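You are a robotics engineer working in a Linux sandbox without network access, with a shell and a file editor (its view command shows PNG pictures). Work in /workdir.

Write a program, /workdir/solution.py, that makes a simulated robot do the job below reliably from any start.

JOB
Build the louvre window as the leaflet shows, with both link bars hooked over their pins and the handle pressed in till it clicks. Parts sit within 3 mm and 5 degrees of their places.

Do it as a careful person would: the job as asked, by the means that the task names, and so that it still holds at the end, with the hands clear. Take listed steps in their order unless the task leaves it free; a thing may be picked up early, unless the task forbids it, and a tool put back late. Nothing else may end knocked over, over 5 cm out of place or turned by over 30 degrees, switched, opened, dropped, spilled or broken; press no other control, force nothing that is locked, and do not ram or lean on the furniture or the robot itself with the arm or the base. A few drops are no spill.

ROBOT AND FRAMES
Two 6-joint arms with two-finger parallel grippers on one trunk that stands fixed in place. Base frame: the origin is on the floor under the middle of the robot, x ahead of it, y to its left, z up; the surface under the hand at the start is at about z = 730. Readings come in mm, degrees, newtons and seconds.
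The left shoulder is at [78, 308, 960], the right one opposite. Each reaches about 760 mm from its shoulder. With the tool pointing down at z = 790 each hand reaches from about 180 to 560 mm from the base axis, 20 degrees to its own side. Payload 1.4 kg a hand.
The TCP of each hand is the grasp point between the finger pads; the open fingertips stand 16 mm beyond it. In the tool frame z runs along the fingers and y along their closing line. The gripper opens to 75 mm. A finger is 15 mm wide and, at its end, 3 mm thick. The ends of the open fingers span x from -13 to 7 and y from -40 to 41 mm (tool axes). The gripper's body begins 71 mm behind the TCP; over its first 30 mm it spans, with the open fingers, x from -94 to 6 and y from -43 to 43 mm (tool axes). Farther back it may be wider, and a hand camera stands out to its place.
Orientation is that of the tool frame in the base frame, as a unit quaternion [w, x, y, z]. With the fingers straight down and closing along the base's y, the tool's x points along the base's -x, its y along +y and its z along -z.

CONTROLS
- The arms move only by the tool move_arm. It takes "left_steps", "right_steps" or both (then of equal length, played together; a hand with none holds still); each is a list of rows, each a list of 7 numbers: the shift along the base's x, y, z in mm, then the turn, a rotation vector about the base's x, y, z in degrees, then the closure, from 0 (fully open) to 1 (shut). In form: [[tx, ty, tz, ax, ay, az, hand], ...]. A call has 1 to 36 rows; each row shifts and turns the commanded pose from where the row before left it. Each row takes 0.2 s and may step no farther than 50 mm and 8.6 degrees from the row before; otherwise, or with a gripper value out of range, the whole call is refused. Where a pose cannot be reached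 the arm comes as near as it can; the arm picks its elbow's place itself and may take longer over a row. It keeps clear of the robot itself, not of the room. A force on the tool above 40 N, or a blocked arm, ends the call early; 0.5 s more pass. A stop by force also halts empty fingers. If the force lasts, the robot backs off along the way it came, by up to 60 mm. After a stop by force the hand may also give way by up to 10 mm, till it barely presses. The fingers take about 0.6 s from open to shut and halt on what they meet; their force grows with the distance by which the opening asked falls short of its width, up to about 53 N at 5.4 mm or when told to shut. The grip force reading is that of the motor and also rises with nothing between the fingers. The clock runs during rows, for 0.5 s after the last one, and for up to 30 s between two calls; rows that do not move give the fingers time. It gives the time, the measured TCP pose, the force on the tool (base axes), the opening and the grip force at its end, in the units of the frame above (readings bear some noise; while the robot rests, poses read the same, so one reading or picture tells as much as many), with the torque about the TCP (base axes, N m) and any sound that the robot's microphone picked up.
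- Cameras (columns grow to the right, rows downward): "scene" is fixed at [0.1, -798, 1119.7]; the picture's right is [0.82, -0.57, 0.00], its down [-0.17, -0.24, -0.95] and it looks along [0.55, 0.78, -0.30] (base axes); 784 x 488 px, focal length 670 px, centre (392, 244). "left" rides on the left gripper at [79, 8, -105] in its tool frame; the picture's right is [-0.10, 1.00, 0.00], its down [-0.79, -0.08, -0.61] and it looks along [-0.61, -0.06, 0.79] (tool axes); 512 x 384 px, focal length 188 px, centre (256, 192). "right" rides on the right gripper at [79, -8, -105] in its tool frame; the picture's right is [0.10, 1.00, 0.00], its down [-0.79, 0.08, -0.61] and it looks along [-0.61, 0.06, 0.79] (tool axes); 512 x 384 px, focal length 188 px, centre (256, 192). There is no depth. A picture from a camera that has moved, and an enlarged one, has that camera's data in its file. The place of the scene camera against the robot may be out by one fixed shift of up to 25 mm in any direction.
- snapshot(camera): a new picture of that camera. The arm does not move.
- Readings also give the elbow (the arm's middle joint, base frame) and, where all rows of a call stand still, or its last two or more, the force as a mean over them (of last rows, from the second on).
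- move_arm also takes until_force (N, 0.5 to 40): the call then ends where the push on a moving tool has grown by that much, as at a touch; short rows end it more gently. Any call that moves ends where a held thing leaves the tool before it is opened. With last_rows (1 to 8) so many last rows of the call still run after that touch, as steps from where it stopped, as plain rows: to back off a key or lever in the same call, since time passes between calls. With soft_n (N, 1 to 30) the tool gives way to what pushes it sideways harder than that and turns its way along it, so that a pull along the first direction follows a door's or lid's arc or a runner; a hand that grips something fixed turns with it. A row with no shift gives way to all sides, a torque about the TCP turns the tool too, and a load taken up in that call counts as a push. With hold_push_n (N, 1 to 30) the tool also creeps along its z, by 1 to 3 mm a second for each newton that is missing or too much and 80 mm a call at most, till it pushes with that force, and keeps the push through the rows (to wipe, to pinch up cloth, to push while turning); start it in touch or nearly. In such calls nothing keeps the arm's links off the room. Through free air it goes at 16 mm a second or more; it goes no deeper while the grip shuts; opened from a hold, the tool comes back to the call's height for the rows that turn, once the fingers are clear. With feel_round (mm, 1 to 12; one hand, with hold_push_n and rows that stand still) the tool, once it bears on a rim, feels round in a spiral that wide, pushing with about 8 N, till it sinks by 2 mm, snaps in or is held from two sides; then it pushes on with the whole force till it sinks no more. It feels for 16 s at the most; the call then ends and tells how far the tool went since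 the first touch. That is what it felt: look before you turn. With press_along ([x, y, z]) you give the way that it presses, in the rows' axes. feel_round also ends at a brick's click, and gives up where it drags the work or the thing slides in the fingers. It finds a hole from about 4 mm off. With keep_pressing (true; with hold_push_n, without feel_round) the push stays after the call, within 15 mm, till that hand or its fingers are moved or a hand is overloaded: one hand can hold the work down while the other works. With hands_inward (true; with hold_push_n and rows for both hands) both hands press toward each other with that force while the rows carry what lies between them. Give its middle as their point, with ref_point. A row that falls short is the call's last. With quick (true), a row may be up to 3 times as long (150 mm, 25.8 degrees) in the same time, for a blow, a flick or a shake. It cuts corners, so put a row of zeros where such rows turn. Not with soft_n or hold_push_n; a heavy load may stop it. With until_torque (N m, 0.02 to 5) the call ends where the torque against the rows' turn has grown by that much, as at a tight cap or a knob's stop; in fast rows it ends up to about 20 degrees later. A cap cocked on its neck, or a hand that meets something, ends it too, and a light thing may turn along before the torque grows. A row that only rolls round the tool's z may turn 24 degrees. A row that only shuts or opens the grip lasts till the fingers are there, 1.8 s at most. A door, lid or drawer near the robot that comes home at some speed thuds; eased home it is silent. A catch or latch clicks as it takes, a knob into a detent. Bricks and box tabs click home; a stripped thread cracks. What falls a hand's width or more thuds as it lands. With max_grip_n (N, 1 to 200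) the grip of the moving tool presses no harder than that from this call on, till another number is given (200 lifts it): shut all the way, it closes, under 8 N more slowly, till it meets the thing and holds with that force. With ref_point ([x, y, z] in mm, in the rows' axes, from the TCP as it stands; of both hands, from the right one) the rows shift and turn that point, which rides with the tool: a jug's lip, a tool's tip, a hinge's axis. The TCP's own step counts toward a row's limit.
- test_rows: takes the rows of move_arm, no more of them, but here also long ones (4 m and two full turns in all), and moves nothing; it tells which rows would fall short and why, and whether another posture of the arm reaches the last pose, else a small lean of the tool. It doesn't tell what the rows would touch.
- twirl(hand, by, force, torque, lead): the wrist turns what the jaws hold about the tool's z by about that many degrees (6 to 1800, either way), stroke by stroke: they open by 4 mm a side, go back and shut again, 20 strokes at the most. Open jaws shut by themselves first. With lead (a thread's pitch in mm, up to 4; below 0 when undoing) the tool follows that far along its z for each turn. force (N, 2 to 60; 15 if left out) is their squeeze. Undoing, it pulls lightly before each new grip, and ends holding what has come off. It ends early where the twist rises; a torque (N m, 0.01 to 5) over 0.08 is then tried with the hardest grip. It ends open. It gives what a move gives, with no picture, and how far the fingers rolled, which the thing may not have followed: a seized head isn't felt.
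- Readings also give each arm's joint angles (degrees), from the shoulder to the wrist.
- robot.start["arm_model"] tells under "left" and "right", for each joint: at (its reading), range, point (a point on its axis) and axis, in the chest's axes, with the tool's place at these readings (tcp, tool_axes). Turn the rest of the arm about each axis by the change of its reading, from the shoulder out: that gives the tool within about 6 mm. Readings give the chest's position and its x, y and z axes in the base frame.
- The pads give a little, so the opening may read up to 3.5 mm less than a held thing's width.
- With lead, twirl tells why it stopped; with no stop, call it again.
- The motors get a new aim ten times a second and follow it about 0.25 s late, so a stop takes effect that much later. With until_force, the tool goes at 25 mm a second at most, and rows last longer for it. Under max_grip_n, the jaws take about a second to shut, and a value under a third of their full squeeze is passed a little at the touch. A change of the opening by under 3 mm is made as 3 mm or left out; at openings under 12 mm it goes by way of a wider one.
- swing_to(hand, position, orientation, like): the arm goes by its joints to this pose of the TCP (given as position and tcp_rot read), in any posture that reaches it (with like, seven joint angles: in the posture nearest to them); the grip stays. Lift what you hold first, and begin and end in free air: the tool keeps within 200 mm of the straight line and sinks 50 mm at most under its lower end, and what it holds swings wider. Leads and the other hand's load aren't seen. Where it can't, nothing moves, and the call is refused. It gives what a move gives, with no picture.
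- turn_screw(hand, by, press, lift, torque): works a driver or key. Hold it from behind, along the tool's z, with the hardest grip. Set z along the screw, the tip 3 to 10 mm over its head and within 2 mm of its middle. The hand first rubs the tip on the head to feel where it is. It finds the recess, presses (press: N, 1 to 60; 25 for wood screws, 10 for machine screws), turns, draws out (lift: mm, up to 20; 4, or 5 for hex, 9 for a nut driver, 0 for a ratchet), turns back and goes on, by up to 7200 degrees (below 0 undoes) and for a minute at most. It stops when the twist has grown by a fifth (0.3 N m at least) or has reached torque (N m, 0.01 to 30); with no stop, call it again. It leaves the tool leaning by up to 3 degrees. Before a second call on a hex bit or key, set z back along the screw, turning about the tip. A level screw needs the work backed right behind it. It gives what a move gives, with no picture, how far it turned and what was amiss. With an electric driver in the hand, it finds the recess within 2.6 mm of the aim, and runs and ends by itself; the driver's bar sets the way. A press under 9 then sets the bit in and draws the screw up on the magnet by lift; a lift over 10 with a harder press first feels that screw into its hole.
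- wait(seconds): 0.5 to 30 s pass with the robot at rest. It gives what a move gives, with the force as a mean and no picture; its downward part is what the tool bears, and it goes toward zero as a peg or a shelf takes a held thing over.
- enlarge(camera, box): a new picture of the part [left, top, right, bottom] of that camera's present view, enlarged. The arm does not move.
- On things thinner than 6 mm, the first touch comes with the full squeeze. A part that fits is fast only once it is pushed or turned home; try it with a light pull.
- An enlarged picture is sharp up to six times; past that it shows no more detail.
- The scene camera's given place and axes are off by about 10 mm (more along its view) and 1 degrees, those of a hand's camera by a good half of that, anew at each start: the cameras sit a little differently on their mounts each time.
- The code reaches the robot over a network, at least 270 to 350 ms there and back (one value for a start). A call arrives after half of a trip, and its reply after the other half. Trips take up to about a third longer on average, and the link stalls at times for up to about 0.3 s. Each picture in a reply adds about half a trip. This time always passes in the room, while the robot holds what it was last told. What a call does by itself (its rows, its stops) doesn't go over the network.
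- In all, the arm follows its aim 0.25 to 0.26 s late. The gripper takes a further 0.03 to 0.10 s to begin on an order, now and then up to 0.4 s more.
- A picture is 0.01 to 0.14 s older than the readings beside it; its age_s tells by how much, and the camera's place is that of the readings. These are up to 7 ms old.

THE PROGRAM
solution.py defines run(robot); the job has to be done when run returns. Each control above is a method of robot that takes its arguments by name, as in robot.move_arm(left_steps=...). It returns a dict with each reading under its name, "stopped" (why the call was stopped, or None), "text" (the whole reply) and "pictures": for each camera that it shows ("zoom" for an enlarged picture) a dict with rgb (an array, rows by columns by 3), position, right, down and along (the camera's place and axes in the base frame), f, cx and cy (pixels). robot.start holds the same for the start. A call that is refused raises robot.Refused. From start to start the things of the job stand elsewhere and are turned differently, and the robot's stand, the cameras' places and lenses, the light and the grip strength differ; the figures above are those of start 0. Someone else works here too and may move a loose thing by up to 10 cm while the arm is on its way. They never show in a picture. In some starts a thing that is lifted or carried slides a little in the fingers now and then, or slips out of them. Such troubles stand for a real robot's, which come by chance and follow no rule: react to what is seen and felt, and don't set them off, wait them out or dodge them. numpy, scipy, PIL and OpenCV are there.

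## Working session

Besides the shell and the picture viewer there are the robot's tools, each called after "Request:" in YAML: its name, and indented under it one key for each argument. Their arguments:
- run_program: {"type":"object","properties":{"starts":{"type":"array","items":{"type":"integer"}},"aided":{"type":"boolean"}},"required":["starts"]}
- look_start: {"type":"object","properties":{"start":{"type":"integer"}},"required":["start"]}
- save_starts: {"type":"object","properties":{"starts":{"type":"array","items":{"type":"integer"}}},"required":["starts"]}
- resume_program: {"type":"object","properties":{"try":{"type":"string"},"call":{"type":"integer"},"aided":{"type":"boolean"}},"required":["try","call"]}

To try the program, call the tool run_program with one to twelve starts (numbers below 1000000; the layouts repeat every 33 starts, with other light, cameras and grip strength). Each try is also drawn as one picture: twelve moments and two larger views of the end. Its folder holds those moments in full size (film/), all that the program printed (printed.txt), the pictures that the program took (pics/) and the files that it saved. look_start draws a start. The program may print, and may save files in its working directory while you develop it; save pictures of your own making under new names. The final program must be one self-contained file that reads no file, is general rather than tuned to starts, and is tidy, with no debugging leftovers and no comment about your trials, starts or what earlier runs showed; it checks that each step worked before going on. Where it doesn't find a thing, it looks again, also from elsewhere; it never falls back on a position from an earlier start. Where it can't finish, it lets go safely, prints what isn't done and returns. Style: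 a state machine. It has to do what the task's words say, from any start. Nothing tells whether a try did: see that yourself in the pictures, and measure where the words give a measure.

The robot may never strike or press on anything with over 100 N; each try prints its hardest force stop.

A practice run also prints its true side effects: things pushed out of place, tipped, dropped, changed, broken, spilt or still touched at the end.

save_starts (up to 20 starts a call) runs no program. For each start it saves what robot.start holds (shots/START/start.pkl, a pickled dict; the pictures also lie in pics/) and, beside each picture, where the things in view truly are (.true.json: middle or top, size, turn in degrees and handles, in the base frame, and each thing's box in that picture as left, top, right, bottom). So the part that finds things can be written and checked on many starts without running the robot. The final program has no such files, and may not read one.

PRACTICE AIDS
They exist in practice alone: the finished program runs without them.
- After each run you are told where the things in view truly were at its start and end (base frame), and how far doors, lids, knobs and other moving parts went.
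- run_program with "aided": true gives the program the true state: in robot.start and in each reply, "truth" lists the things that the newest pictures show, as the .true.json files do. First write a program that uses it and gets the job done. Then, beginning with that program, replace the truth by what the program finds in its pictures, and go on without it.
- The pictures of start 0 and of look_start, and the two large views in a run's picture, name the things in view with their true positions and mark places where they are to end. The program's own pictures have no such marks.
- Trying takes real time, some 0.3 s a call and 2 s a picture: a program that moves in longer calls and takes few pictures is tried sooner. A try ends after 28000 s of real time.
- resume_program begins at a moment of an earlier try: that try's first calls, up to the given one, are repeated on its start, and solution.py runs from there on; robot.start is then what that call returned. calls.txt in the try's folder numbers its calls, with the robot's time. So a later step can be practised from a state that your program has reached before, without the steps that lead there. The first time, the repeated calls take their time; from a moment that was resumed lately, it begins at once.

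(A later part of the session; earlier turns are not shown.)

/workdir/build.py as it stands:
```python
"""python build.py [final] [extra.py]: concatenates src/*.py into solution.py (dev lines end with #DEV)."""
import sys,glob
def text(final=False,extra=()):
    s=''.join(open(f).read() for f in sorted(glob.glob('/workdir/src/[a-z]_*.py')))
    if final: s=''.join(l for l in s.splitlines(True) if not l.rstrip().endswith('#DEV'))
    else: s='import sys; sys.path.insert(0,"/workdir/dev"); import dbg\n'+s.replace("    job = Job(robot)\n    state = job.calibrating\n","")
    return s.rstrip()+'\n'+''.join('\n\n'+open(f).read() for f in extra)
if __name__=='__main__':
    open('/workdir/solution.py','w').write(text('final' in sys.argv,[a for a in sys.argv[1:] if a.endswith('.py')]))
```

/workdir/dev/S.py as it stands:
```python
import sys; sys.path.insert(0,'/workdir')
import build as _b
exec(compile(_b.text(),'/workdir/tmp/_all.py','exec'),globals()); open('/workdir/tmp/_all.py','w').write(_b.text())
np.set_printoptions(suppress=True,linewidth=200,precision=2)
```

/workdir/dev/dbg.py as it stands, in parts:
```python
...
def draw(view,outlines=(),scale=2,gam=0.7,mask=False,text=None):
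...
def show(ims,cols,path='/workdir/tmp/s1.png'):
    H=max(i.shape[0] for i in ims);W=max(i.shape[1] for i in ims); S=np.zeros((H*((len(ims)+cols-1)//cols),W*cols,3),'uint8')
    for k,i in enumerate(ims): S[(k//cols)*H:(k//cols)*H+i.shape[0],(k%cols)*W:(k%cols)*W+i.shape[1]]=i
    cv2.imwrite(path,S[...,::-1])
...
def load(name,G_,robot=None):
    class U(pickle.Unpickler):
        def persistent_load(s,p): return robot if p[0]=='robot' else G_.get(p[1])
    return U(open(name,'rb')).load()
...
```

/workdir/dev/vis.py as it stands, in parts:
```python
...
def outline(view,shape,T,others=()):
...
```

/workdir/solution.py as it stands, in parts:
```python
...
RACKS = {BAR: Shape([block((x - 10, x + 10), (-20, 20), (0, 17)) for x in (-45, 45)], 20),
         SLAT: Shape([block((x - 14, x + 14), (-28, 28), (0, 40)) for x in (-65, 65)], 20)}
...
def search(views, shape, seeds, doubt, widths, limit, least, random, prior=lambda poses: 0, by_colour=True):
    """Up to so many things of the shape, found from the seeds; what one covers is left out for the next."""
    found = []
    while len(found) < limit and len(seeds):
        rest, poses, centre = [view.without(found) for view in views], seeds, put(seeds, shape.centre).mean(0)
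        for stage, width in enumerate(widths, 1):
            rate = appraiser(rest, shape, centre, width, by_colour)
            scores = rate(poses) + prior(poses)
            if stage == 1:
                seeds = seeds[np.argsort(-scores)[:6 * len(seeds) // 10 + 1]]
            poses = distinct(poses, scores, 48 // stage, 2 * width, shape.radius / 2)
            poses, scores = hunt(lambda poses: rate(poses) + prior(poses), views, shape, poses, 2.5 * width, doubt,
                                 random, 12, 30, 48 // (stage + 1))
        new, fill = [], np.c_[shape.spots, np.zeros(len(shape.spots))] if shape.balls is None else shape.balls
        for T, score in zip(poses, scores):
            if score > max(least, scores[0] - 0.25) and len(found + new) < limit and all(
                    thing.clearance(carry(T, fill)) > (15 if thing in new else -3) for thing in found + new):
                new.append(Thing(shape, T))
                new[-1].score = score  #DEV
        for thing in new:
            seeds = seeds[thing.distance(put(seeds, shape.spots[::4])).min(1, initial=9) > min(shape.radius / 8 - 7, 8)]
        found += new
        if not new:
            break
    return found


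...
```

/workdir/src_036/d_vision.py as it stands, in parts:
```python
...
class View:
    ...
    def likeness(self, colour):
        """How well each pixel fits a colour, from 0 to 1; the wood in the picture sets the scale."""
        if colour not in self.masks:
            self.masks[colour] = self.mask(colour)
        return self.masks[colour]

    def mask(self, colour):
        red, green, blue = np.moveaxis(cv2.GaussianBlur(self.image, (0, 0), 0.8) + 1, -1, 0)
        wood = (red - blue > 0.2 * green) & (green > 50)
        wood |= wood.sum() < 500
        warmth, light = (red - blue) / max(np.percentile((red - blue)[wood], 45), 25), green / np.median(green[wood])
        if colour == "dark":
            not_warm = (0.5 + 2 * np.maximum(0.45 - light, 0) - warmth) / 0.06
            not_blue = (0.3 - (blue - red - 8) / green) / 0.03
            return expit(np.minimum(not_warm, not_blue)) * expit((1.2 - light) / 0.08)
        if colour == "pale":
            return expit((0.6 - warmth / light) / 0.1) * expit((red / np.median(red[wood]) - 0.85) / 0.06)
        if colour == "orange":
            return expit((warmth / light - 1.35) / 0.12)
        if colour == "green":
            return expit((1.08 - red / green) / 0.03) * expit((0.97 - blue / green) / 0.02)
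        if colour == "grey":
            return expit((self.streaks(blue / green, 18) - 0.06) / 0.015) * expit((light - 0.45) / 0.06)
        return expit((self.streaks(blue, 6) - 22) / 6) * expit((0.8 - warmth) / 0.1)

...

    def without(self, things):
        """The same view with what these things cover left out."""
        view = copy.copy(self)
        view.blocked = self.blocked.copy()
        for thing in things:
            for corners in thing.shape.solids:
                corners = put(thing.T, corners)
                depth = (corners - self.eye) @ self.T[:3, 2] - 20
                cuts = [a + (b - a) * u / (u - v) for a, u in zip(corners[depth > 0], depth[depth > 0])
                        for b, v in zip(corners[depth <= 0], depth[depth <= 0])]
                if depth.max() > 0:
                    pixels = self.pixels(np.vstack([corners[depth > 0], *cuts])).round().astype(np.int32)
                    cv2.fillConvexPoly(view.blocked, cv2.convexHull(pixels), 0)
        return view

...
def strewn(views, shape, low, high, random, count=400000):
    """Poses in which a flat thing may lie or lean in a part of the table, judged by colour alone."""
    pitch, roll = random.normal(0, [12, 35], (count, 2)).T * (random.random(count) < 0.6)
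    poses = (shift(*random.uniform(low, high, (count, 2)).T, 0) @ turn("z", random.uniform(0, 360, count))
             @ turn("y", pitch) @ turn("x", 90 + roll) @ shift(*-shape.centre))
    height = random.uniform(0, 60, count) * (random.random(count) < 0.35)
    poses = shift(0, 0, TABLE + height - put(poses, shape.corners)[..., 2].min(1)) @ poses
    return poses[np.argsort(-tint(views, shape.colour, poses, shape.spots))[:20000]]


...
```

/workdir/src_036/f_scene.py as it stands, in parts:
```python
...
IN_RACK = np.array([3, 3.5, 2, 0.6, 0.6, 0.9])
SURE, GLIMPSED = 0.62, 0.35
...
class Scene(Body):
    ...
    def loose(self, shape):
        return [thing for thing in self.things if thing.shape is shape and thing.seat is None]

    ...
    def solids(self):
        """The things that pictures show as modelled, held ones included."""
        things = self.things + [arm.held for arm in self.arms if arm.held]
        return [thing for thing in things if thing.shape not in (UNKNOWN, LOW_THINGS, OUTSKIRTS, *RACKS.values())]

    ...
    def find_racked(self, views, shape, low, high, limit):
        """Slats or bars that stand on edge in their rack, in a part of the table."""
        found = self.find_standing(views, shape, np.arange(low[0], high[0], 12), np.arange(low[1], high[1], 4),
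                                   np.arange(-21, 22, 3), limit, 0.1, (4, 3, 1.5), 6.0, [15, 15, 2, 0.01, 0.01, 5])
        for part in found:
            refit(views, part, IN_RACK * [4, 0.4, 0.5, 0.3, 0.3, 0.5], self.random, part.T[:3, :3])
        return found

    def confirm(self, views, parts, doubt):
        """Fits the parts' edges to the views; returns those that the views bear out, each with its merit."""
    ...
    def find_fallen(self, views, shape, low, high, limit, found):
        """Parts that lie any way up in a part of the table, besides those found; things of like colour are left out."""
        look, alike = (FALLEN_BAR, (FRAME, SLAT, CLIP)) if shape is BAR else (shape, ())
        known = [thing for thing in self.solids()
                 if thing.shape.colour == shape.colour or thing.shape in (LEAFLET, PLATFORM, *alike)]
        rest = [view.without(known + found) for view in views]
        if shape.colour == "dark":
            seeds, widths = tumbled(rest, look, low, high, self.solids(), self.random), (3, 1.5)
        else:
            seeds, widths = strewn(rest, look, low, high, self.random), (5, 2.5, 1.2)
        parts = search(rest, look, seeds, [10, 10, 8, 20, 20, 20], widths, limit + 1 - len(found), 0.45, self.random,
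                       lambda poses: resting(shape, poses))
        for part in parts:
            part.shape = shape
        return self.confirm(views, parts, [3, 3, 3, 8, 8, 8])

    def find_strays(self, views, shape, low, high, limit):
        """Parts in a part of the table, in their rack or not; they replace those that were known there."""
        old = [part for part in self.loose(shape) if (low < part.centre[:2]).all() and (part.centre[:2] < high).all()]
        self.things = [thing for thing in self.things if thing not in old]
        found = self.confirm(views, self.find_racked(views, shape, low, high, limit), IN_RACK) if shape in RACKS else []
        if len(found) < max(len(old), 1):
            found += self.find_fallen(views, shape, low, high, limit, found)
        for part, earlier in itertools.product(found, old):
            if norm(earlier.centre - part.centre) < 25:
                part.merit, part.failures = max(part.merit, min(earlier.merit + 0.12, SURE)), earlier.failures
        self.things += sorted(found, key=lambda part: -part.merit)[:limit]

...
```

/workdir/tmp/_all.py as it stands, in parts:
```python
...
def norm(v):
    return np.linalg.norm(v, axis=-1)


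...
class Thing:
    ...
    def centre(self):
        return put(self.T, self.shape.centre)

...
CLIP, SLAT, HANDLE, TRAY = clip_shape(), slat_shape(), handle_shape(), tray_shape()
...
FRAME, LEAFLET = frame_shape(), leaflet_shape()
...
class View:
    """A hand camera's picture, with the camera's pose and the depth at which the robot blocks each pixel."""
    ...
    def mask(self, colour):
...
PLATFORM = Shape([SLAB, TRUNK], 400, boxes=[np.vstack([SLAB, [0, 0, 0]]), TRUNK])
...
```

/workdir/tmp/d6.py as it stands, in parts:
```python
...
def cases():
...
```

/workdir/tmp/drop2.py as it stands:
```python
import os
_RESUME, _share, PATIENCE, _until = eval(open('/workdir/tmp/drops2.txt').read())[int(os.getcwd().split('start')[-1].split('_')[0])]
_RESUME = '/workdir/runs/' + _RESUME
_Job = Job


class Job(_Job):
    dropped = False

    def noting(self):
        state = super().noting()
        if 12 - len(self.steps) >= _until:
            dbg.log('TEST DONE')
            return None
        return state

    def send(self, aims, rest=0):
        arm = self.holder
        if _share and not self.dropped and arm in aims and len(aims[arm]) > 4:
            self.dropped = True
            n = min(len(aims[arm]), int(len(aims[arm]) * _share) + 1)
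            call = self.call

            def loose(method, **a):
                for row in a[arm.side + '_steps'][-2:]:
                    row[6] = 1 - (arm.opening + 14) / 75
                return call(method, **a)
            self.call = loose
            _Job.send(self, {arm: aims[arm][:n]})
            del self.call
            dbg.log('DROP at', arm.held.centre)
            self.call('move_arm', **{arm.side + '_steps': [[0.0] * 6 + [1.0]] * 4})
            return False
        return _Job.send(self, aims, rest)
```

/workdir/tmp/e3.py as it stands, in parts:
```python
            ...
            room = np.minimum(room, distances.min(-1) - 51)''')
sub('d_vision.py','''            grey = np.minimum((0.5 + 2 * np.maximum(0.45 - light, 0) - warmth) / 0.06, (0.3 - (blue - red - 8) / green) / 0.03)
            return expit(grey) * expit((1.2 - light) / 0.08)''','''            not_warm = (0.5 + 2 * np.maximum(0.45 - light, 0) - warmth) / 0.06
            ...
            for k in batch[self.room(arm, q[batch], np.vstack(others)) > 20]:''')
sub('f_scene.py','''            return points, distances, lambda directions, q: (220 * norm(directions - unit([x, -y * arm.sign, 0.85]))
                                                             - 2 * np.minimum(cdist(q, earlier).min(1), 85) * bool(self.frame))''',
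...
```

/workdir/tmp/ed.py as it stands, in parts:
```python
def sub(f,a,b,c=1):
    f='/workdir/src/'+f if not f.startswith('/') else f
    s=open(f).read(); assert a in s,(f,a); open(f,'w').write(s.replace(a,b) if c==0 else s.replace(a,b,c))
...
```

```bash
cd /workdir && cat tmp/ed.py && python - <<'E'
import sys; sys.path.insert(0,'tmp')
from ed import *
sub('d_vision.py','''        """The same view with what these things cover left out."""''','''        """The same view with what these things cover left out; of clear things, only the outline."""''')
sub('d_vision.py','''    def without(self, things):''','''    def without(self, things, clear=()):''')
sub('d_vision.py','''                    cv2.fillConvexPoly(view.blocked, cv2.convexHull(pixels), 0)
''','''                    if thing.shape in clear:
                        width = int(12 * self.f / norm(thing.centre - self.eye)) + 1
                        cv2.polylines(view.blocked, [cv2.convexHull(pixels)], True, 0, width)
                    else:
                        cv2.fillConvexPoly(view.blocked, cv2.convexHull(pixels), 0)
''')
sub('d_vision.py','random.uniform(0, 60, count) * (random.random(count) < 0.35)','random.uniform(0, 105, count) * (random.random(count) < 0.5)')
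sub('f_scene.py','''        rest = [view.without(known + found) for view in views]
        if shape.colour''','''        rest = [view.without(known + found, [SLAT] * (shape is SLAT)) for view in views]
        if shape.colour''')
E
cat > tmp/d7.py <<'E'
sys_=__import__('sys'); sys_.path.insert(0,'tmp')
from d6 import *
ims=[]
for k,(name,J,views,low,high,c) in enumerate(cases()):
    if k not in map(int,sys.argv[1:]): continue
    print(k,low,high,[(t.centre.round(),t.merit) for t in J.loose(SLAT)])
    known=[t for t in J.solids() if (t.shape is SLAT and t.merit) or t.shape in (LEAFLET,PLATFORM)]
    for v in views:
        w=v.without(known,[SLAT]); ims.append(dbg.draw(w,[],0.9,mask=True))
    for v in views: ims.append(cv2.resize((np.dstack([v.likeness('green')]*3)*255).astype('uint8'),None,fx=.9,fy=.9))
dbg.show(ims,3)
E
(python tmp/d6.py 0 3 4 5 6 9 10 > tmp/o6.txt; cp tmp/s1.png tmp/s6.png) & sleep 1; python tmp/d7.py 0 3; cp tmp/s1.png tmp/s7.png; wait; cat tmp/o6.txt
```

```text
def sub(f,a,b,c=1):
    f='/workdir/src/'+f if not f.startswith('/') else f
    s=open(f).read(); assert a in s,(f,a); open(f,'w').write(s.replace(a,b) if c==0 else s.replace(a,b,c))
def cut(f,a,b,new):
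    """replaces from the start of a up to the start of b"""
    f='/workdir/src/'+f; s=open(f).read(); i=s.index(a); j=s.index(b,i+1) if b else len(s); open(f,'w').write(s[:i]+new+s[j:])
0 [ 212.34 -117.33] [645.89 316.22] [(array([413., 254., 786.]), 1.0), (array([413., 199., 784.]), 1.0), (array([429.,  99., 784.]), 0.0)]
3 [ 214.18 -115.16] [647.73 318.39] [(array([414., 198., 786.]), 1.0), (array([412., 254., 783.]), 1.0), (array([431., 102., 785.]), 0.0)]
## 0 1040047 (440, 130, 766) [] 9.3
       []
## 3 1040048 (446, 129, 766) [] 8.3
       []
## 4 1040060 (446, 129, 766) [(array([548., -34., 788.]), array([-0.16,  0.88,  0.45]), 0.45)] 4.9
       [(array([413., 252., 786.]), '0.20 0.95 1232'), (array([413., 196., 786.]), '0.18 0.84 1208')]
## 5 1041044 (498, 272, 803) [(array([498., 278., 805.]), array([-0.01,  0.6 ,  0.8 ]), 0.89)] 12.5
       [(array([463., 193., 785.]), '0.65 0.56 1124'), (array([498., 278., 805.]), '0.94 0.89 1759')]
## 6 1041064 (499, 298, 767) [(array([499., 302., 766.]), array([-0.,  1.,  0.]), 0.86), (array([521., 299., 735.]), array([ 0.04,  1.  , -0.06]), 0.57)] 13.7
       [(array([462., 193., 785.]), '0.67 0.70 1197'), (array([499., 302., 766.]), '0.80 0.86 1296'), (array([521., 299., 735.]), '0.51 0.71 565')]
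## 9 1078_0 (301, 25, 836) [(array([302.,  25., 836.]), array([-0.02,  0.99,  0.15]), 0.79)] 10.3
       [(array([302.,  25., 836.]), '0.96 0.79 1532')]
## 10 1078_1 (301, 25, 836) [] 12.4
       [(array([330.,  -7., 787.]), '0.24 0.25 80'), (array([334.,  22., 787.]), '0.21 0.16 55'), (array([330.,  42., 785.]), '0.24 0.13 100'), (array([292.,  31., 783.]), '0.49 0.36 246')]
```

View /workdir/tmp/s7.png

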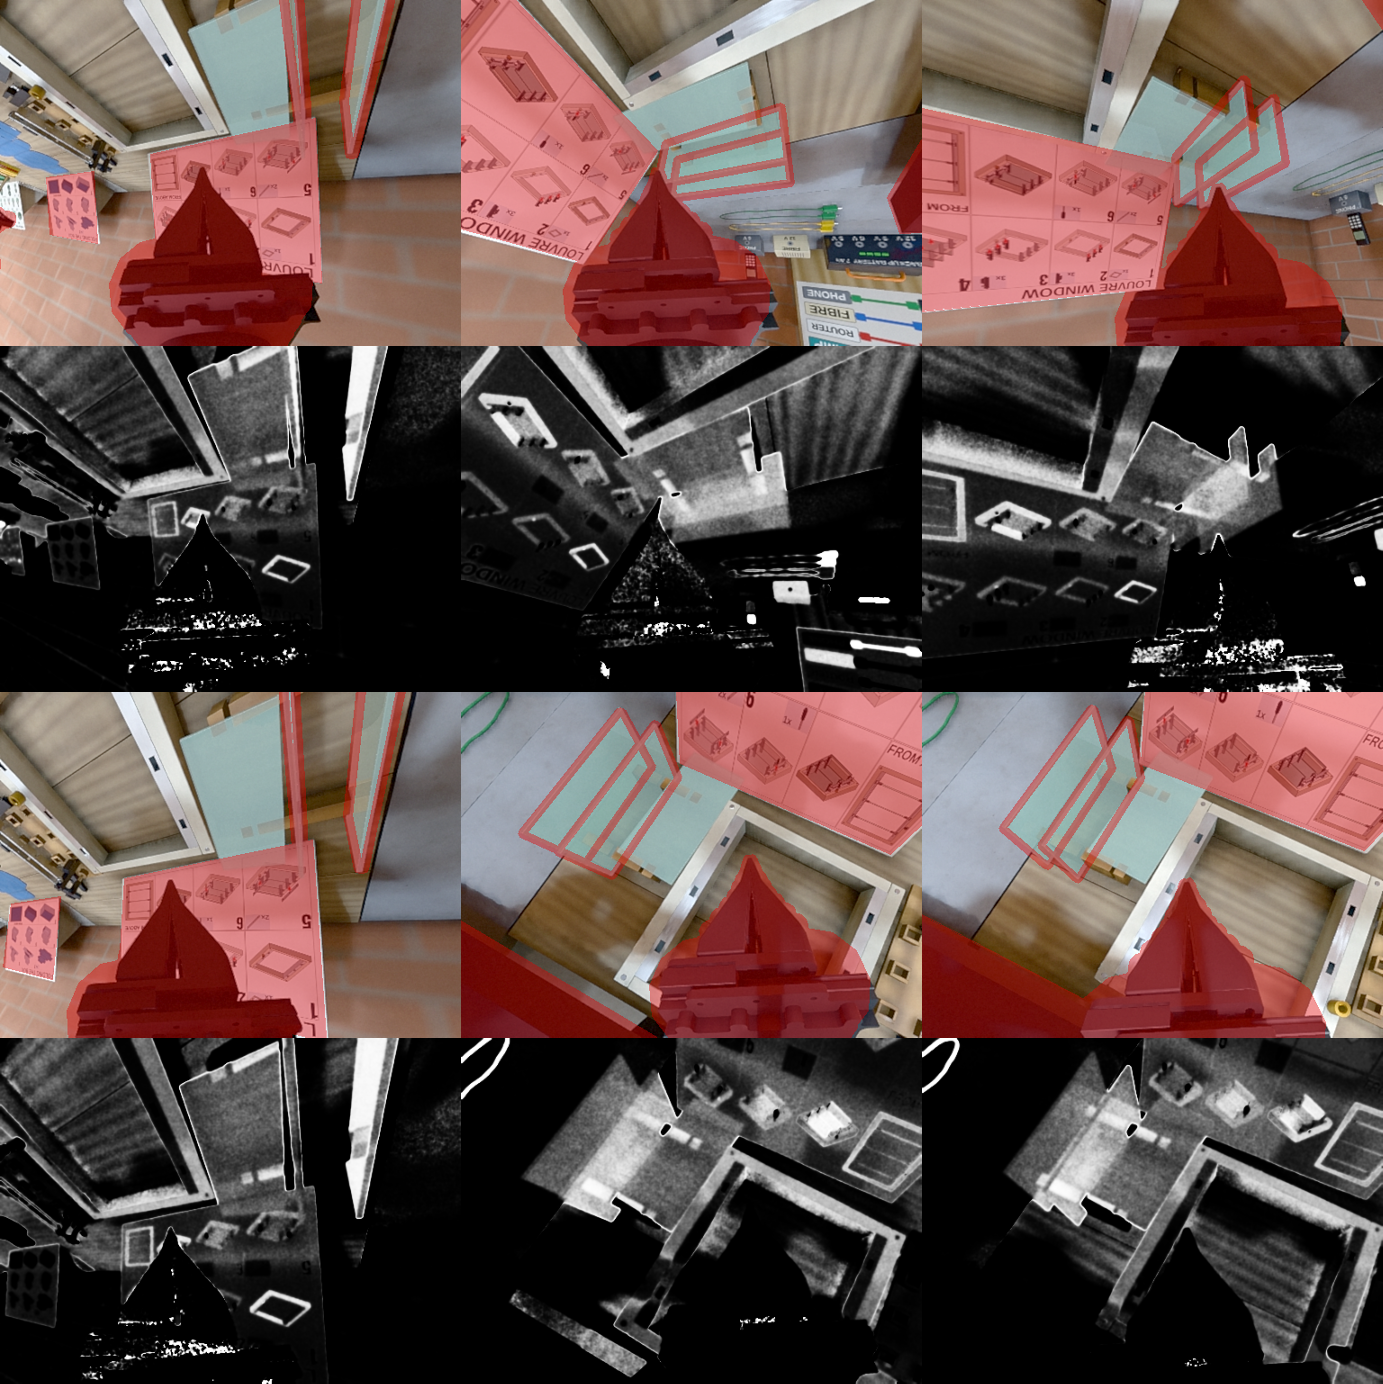

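```bash
cd /workdir && cat > tmp/g1.py <<'E'
import sys,glob,os,json; sys.path.insert(0,'dev')
from S import *; import replay
def new(v):
    red, green, blue = np.moveaxis(cv2.GaussianBlur(v.image, (0, 0), 0.8) + 1, -1, 0)
    wood = (red - blue > 0.2 * green) & (green > 50); wood |= wood.sum() < 500
    g=np.log((green+8)**1.5/(red+8)/(blue+8)**.5)
    return expit((g-np.median(g[wood])-0.085)/0.02)
ims=[]
runs=sorted(glob.glob('runs/036_*'))+['runs/033_start1040','runs/033_start1041']+sorted(glob.glob('runs/031_*'))[:4]
for r in runs:
    P=sorted(glob.glob(r+'/pics/*_zoom.png'),key=lambda p:int(os.path.basename(p).split('_')[0]))
    P=[p for p in P[2:] if json.load(open(p[:-4]+'.json'))['position'][1]>120]
    v=View.__new__(View); v.rgb=replay.pic(P[1])['rgb']; v.masks={}
    g=lambda m: np.dstack([m*255]*3).astype('uint8')
    ims+=[cv2.resize(x,None,fx=.4,fy=.4,interpolation=cv2.INTER_AREA) for x in (v.rgb,g(v.mask('green')),g(new(v)))]
dbg.show(ims,9)
E
python tmp/g1.py
```

```text
(no output)
```

View /workdir/tmp/s1.png

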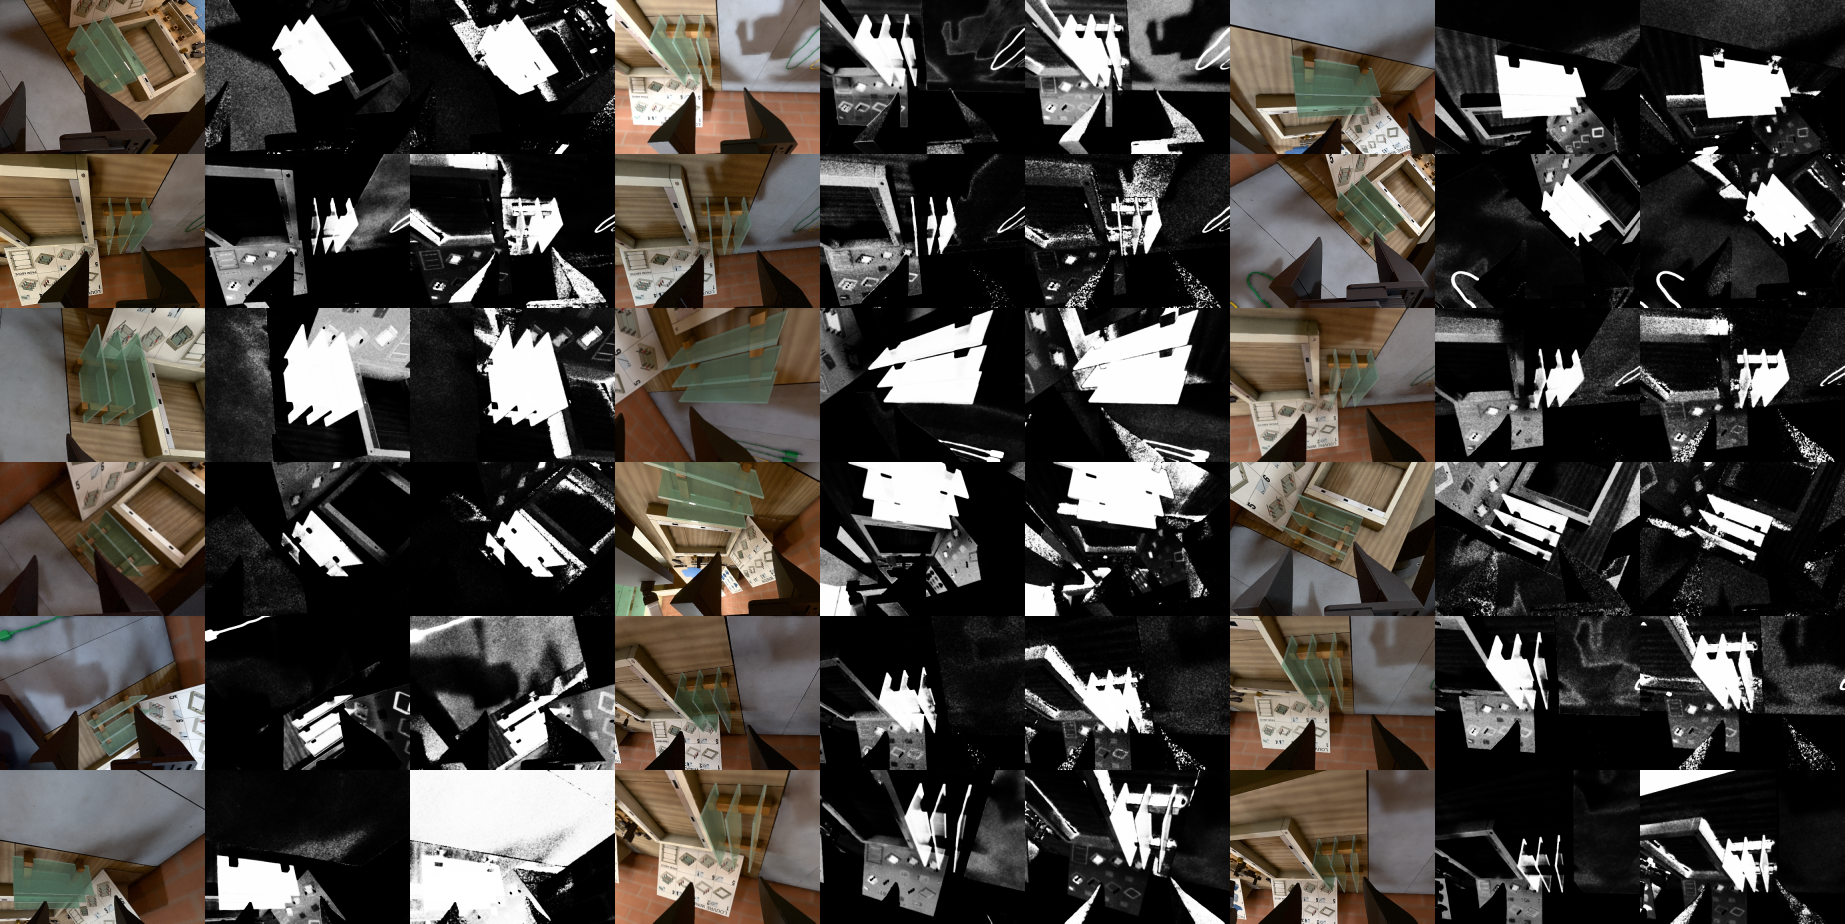

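```bash
cd /workdir && python - <<'E'
import sys; sys.path.insert(0,'tmp')
from ed import *
sub('d_vision.py','''            return expit((1.08 - red / green) / 0.03) * expit((0.97 - blue / green) / 0.02)''',
'''            bluest = 0.97 + 0.5 * np.maximum(0.95 - red / green, 0)
            return expit((1.08 - red / green) / 0.03) * expit((bluest - blue / green) / 0.02)''')
E
(python tmp/d6.py 0 3 4 10 > tmp/o6.txt) & sleep 1; python tmp/d6.py 1 2 6 7; wait; cat tmp/o6.txt
```

```text
## 1 1041046 (421, 23, 761) [(array([421.,  25., 761.]), array([-0.19,  0.97, -0.18]), 0.87)] 12.4
       [(array([421.,  25., 761.]), '0.87 0.87 1318')]
## 2 1042044 (285, 64, 758) [(array([287.,  65., 758.]), array([-0.23,  0.97, -0.02]), 0.83)] 15.0
       [(array([415., 242., 785.]), '0.95 0.91 1060'), (array([287.,  65., 758.]), '0.99 0.83 1787')]
## 6 1041064 (499, 298, 767) [(array([499., 302., 766.]), array([-0.,  1.,  0.]), 0.87), (array([521., 299., 736.]), array([ 0.04,  1.  , -0.04]), 0.6)] 19.5
       [(array([462., 193., 785.]), '0.51 0.70 1197'), (array([499., 302., 766.]), '0.86 0.87 1304'), (array([521., 299., 736.]), '0.51 0.72 582')]
## 7 1042044 (286, 61, 757) [(array([289.,  62., 758.]), array([-0.23,  0.97, -0.  ]), 0.81)] 12.7
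       [(array([414., 242., 786.]), '0.54 0.91 650'), (array([289.,  62., 758.]), '0.90 0.81 1696')]
## 0 1040047 (440, 130, 766) [(array([441., 131., 767.]), array([-0.,  1.,  0.]), 0.79)] 12.8
       [(array([441., 131., 767.]), '0.68 0.79 1205')]
## 3 1040048 (446, 129, 766) [(array([446., 131., 769.]), array([0.  , 1.  , 0.01]), 0.82)] 11.7
       [(array([446., 131., 769.]), '0.77 0.82 1482')]
## 4 1040060 (446, 129, 766) [(array([548., -34., 788.]), array([-0.16,  0.88,  0.45]), 0.45)] 8.9
       [(array([413., 252., 786.]), '0.55 0.95 1234'), (array([460., 197., 786.]), '0.36 0.62 713')]
## 10 1078_1 (301, 25, 836) [] 14.5
       [(array([303.,  18., 787.]), '0.23 0.23 122'), (array([336., -33., 786.]), '0.21 0.25 44'), (array([334.,  23., 787.]), '0.20 0.15 97'), (array([281.,  29., 787.]), '0.52 0.26 184')]
```

```bash
cd /workdir && python - <<'E'
import sys; sys.path.insert(0,'tmp')
from ed import *
sub('f_scene.py','''        found = self.confirm(views, self.find_racked(views, shape, low, high, limit), IN_RACK) if shape in RACKS else []
        if len(found) < max(len(old), 1):
''','''        found = []
        if shape in RACKS:
            limit = max(limit - sum(part.merit >= SURE for part in self.loose(shape)), 1)
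            found = self.confirm(views, self.find_racked(views, shape, low, high, limit), IN_RACK)
        if len(found) < limit:
''')
E
sed -i "s/0.95,1,9/0.62,10,9/" tmp/drops2.txt; python build.py tmp/drop2.py
```

```text
(no output)
```

Request:
resume_program:
  try: "031_start109"
  call: 365
  aided: true

```text
start 109: the program ran to its end; ended at 932 s after 40 calls; force stops 0; side effects: none; picture: runs/038_start109/film.png
truly, at the start (base frame, mm): louvre frame middle [360.0, -4.0, 761.0], turned -8.0 degrees; glass slat middle [412.0, 300.0, 786.0], turned 0.0 degrees; glass slat middle [412.0, 245.0, 786.0], turned 0.0 degrees; glass slat middle [412.0, 190.0, 786.0], turned 0.0 degrees; slat clip middle [269.0, -411.0, 738.0], turned 2.0 degrees; slat clip middle [477.0, -453.0, 738.0], turned 89.0 degrees; slat clip middle [555.0, -269.0, 738.0], turned 10.0 degrees; slat clip middle [620.0, -356.0, 738.0], turned 11.0 degrees; slat clip middle [259.0, -280.0, 738.0], turned 66.0 degrees; slat clip middle [457.0, -189.0, 778.0], turned 92.0 degrees; link bar middle [412.0, -347.0, 748.0], turned -90.0 degrees; link bar middle [412.0, -387.0, 748.0], turned -90.0 degrees; louvre handle middle [504.0, -257.0, 776.0], turned 90.0 degrees; blue mailer left inner wall middle [307.0, -545.0, 731.0], turned to 0.0 degrees (shut 90.0, open 0.0); blue mailer left front ear middle [224.0, -613.0, 731.0], turned to -0.0 degrees (shut 90.0, open 0.0); blue mailer left wall top middle [307.0, -576.0, 731.0], turned to 0.0 degrees (shut 90.0, open 0.0)
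truly, at the end (base frame, mm): louvre frame middle [349.0, -19.0, 761.0], turned -16.0 degrees; glass slat middle [430.0, 66.0, 807.0], turned -23.0 degrees; glass slat middle [373.0, 65.0, 789.0], turned -16.0 degrees; glass slat middle [323.0, -102.0, 789.0], turned -16.0 degrees; slat clip middle [270.0, 95.0, 780.0], turned 164.0 degrees; slat clip middle [246.0, 11.0, 780.0], turned 164.0 degrees; slat clip middle [475.0, 36.0, 780.0], turned -16.0 degrees; slat clip middle [222.0, -73.0, 780.0], turned 165.0 degrees; slat clip middle [351.0, -87.0, 738.0], turned 70.0 degrees; slat clip middle [427.0, -133.0, 780.0], turned -16.0 degrees; link bar middle [412.0, -347.0, 748.0], turned -90.0 degrees; link bar middle [412.0, -387.0, 748.0], turned -90.0 degrees; louvre handle middle [504.0, -257.0, 776.0], turned 90.0 degrees; blue mailer left inner wall middle [307.0, -545.0, 731.0], turned to 0.0 degrees (shut 90.0, open 0.0); louvre leaflet middle [671.0, 13.0, 863.0], turned -88.0 degrees; blue mailer left wall top middle [307.0, -576.0, 731.0], turned to 0.0 degrees (shut 90.0, open 0.0)
truly, parts that move: blue mailer left inner wall turns from 90 (shut) to 0 (open) degrees: 0 at the start, 0 to 0 on the way, 0 at the end; blue mailer left front ear turns from 90 (shut) to 0 (open) degrees: -0 at the start, -0 to -0 on the way, -0 at the end; blue mailer left wall top turns from 90 (shut) to 0 (open) degrees: 0 at the start, 0 to 0 on the way, 0 at the end; blue mailer left outer wall turns from 90 (shut) to 0 (open) degrees: -0 at the start, -0 to -0 on the way, -0 at the end
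```

```bash
cd /workdir; grep -v " move " runs/038_start109/out.txt | cut -c1-260; ls runs/038_start109/fit | head -30
```

```text
[   3] resumed ['/workdir/runs/031_start109/st/365_lining_up.pkl'] lining_up 365
[   3] STATE lining_up call 365 step 8
[   9]    HEARD 366 heard: thud
[   9] DROP at [432.3  13.8 917. ]
While lining up: the part has slipped out
[  10] SETBACK the part has slipped out
[  10] STATE recovering call 367 step 8
[  10] STATE choosing call 367 step 8
[  20] picks [('left', array([432.,  13., 788.]), 121, 280), ('right', array([432.,  13., 788.]), 99, 280)]
[  20] STATE searching call 367 step 8
[  54] standing green [(array([346.1,  -0.1, 739.3,  -0. ,  -0. ,  -7.3]), 0.7)]
[  56] stray [344.8   0.5 790.6] 0.70 0.74 885 [0. 0. 1.]
[  56] FIT 1 strays
[  56] STATE choosing call 373 step 8
[  60] picks [('left', array([345.,   0., 791.]), 276, 0)]
[  60] STATE picking call 373 step 8
[  80] FIT 2 part [77.] 0.77 293 [ 3.7 -4.9 -0.2 -0.5  0.1 -0.2] | err [-12.5  -0.5   1.4]
[  88] closed left short 0.2 width 16.4 5 [-0.4  3.  -0.   0.9  1.4  1.5]
[  94] STATE routing call 379 step 8
[  94] routing left 30.306947693873106
[  94] STATE lining_up call 379 step 8
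[ 110] FIT 3 frame left 0.34 624 [4.7 6.2 0.5 2.  1.5 0.2] 
[ 111] match [467]
[ 112] FIT 4 frame left 0.56 981 [26.8  2.4 -0.6 -0.1  1.7  8.1] 
[ 125] FIT 5 frame right 0.27 649 [ 3.4  4.  -1.4  0.8 -0.6 -0.1] 
[ 126] match [471, 518, 382]
[ 129] FIT 6 frame right 0.69 1602 [68.1 15.9  2.  -0.3  0.2  8.3] 
[ 140] FIT 7 part [74.] 0.74 769 [  1.2  -0.4 -11.5   0.4   9.7   0. ] | in frame [ 30.8 -66.4 157. ] true [ 31.9 -67.8 157. ] tilt 10 yaw 7.0
[ 144] FIT 8 gauge 0.82 852 [  1.9  -1.6 -11.    0.6   9.5   0.2] | in frame [ 31.6 -67.5 157.5] true [ 31.9 -67.8 157. ] tilt 10 yaw 7.0
[ 164] FIT 9 frame left 0.63 1016 [-0.  -1.   1.1  0.2  0.2 -0.4] 
[ 165] match [466]
[ 167] FIT 10 frame left 0.62 999 [-0.7 -0.8 -0.5 -0.  -0.  -0.2] 
[ 179] FIT 11 frame right 0.68 1553 [-1.4 -3.2  7.5 -0.4 -1.   0. ] 
[ 185] FIT 12 part [83.] 0.83 877 [-0.9  0.2 -1.4 -0.  -0.4  0.2] | in frame [ -0.8 -89.6 149.3] true [ -0.1 -90.5 149. ] tilt 1 yaw 0.0
[ 188] FIT 13 gauge 0.86 906 [-0.8  0.1 -1.2  0.  -0.3  0.2] | in frame [ -0.7 -89.6 149.4] true [ -0.1 -90.5 149. ] tilt 1 yaw 0.0
[ 188] change [-1.1 -1.2 -0.9 -1.1 -1.8 -0.7] now [-0.6 -1.  90.3 -0.6 -1.6 90.5]
[ 188] STATE inserting call 391 step 8
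[ 203] peck 0 0 [-1.1  0.4 74.8 -1.1 -0.1 74. ] [-0.2 -0.8 -1.4]
[ 216] pressed 7 0 [-1.   0.6  3.  -1.1 -0.9  3.2] [-1.1  3.  -3.6]
[ 225] pressed 12 0 [-4.5  1.6  1.1 -4.5  0.3 -0.5] [ 1.2 -3.1 -0.7]
[ 228] STATE checking call 401 step 8
[ 233] FIT 14 frame left 0.62 1080 [ 0.1 -1.8 -2.9  0.2 -0.6  0.5] 
[ 235] match [383, 390, 388]
[ 237] FIT 15 frame left 0.22 503 [-30.4  34.7  -1.4  -5.1  -2.2  -3.9] 
[ 249] FIT 16 frame right 0.68 1460 [ 1.2 -1.3  9.  -0.6 -1.   0.4] 
[ 254] FIT 17 part [90.] 0.90 853 [-0.9  1.1 -0.3  0.4 -0.1 -0.1] | in frame [ -1.2 -87.2  58.8] true [ -2.1 -87.   59. ] tilt 0 yaw 0.0
[ 258] FIT 18 gauge 0.91 879 [-0.8  0.6  0.   0.4 -0.1 -0.1] | in frame [ -1.  -87.6  59.1] true [ -2.1 -87.   59. ] tilt 0 yaw 0.0
[ 258] seated a slat 0.91 [-1.   0.4  0.1]
[ 258] STATE noting call 405 step 8
[ 258] TEST DONE
Not done: a link bar
Not done: a link bar
Not done: the handle
001_0.jpg
001_1.jpg
001_2.jpg
002.pkl
002_0.jpg
003.pkl
003_0.jpg
004.pkl
004_0.jpg
005.pkl
005_0.jpg
006.pkl
006_0.jpg
007.pkl
007_0.jpg
007_1.jpg
008.pkl
008_0.jpg
008_1.jpg
008_w.pkl
009.pkl
009_0.jpg
010.pkl
010_0.jpg
011.pkl
011_0.jpg
012.pkl
012_0.jpg
012_1.jpg
013.pkl
```

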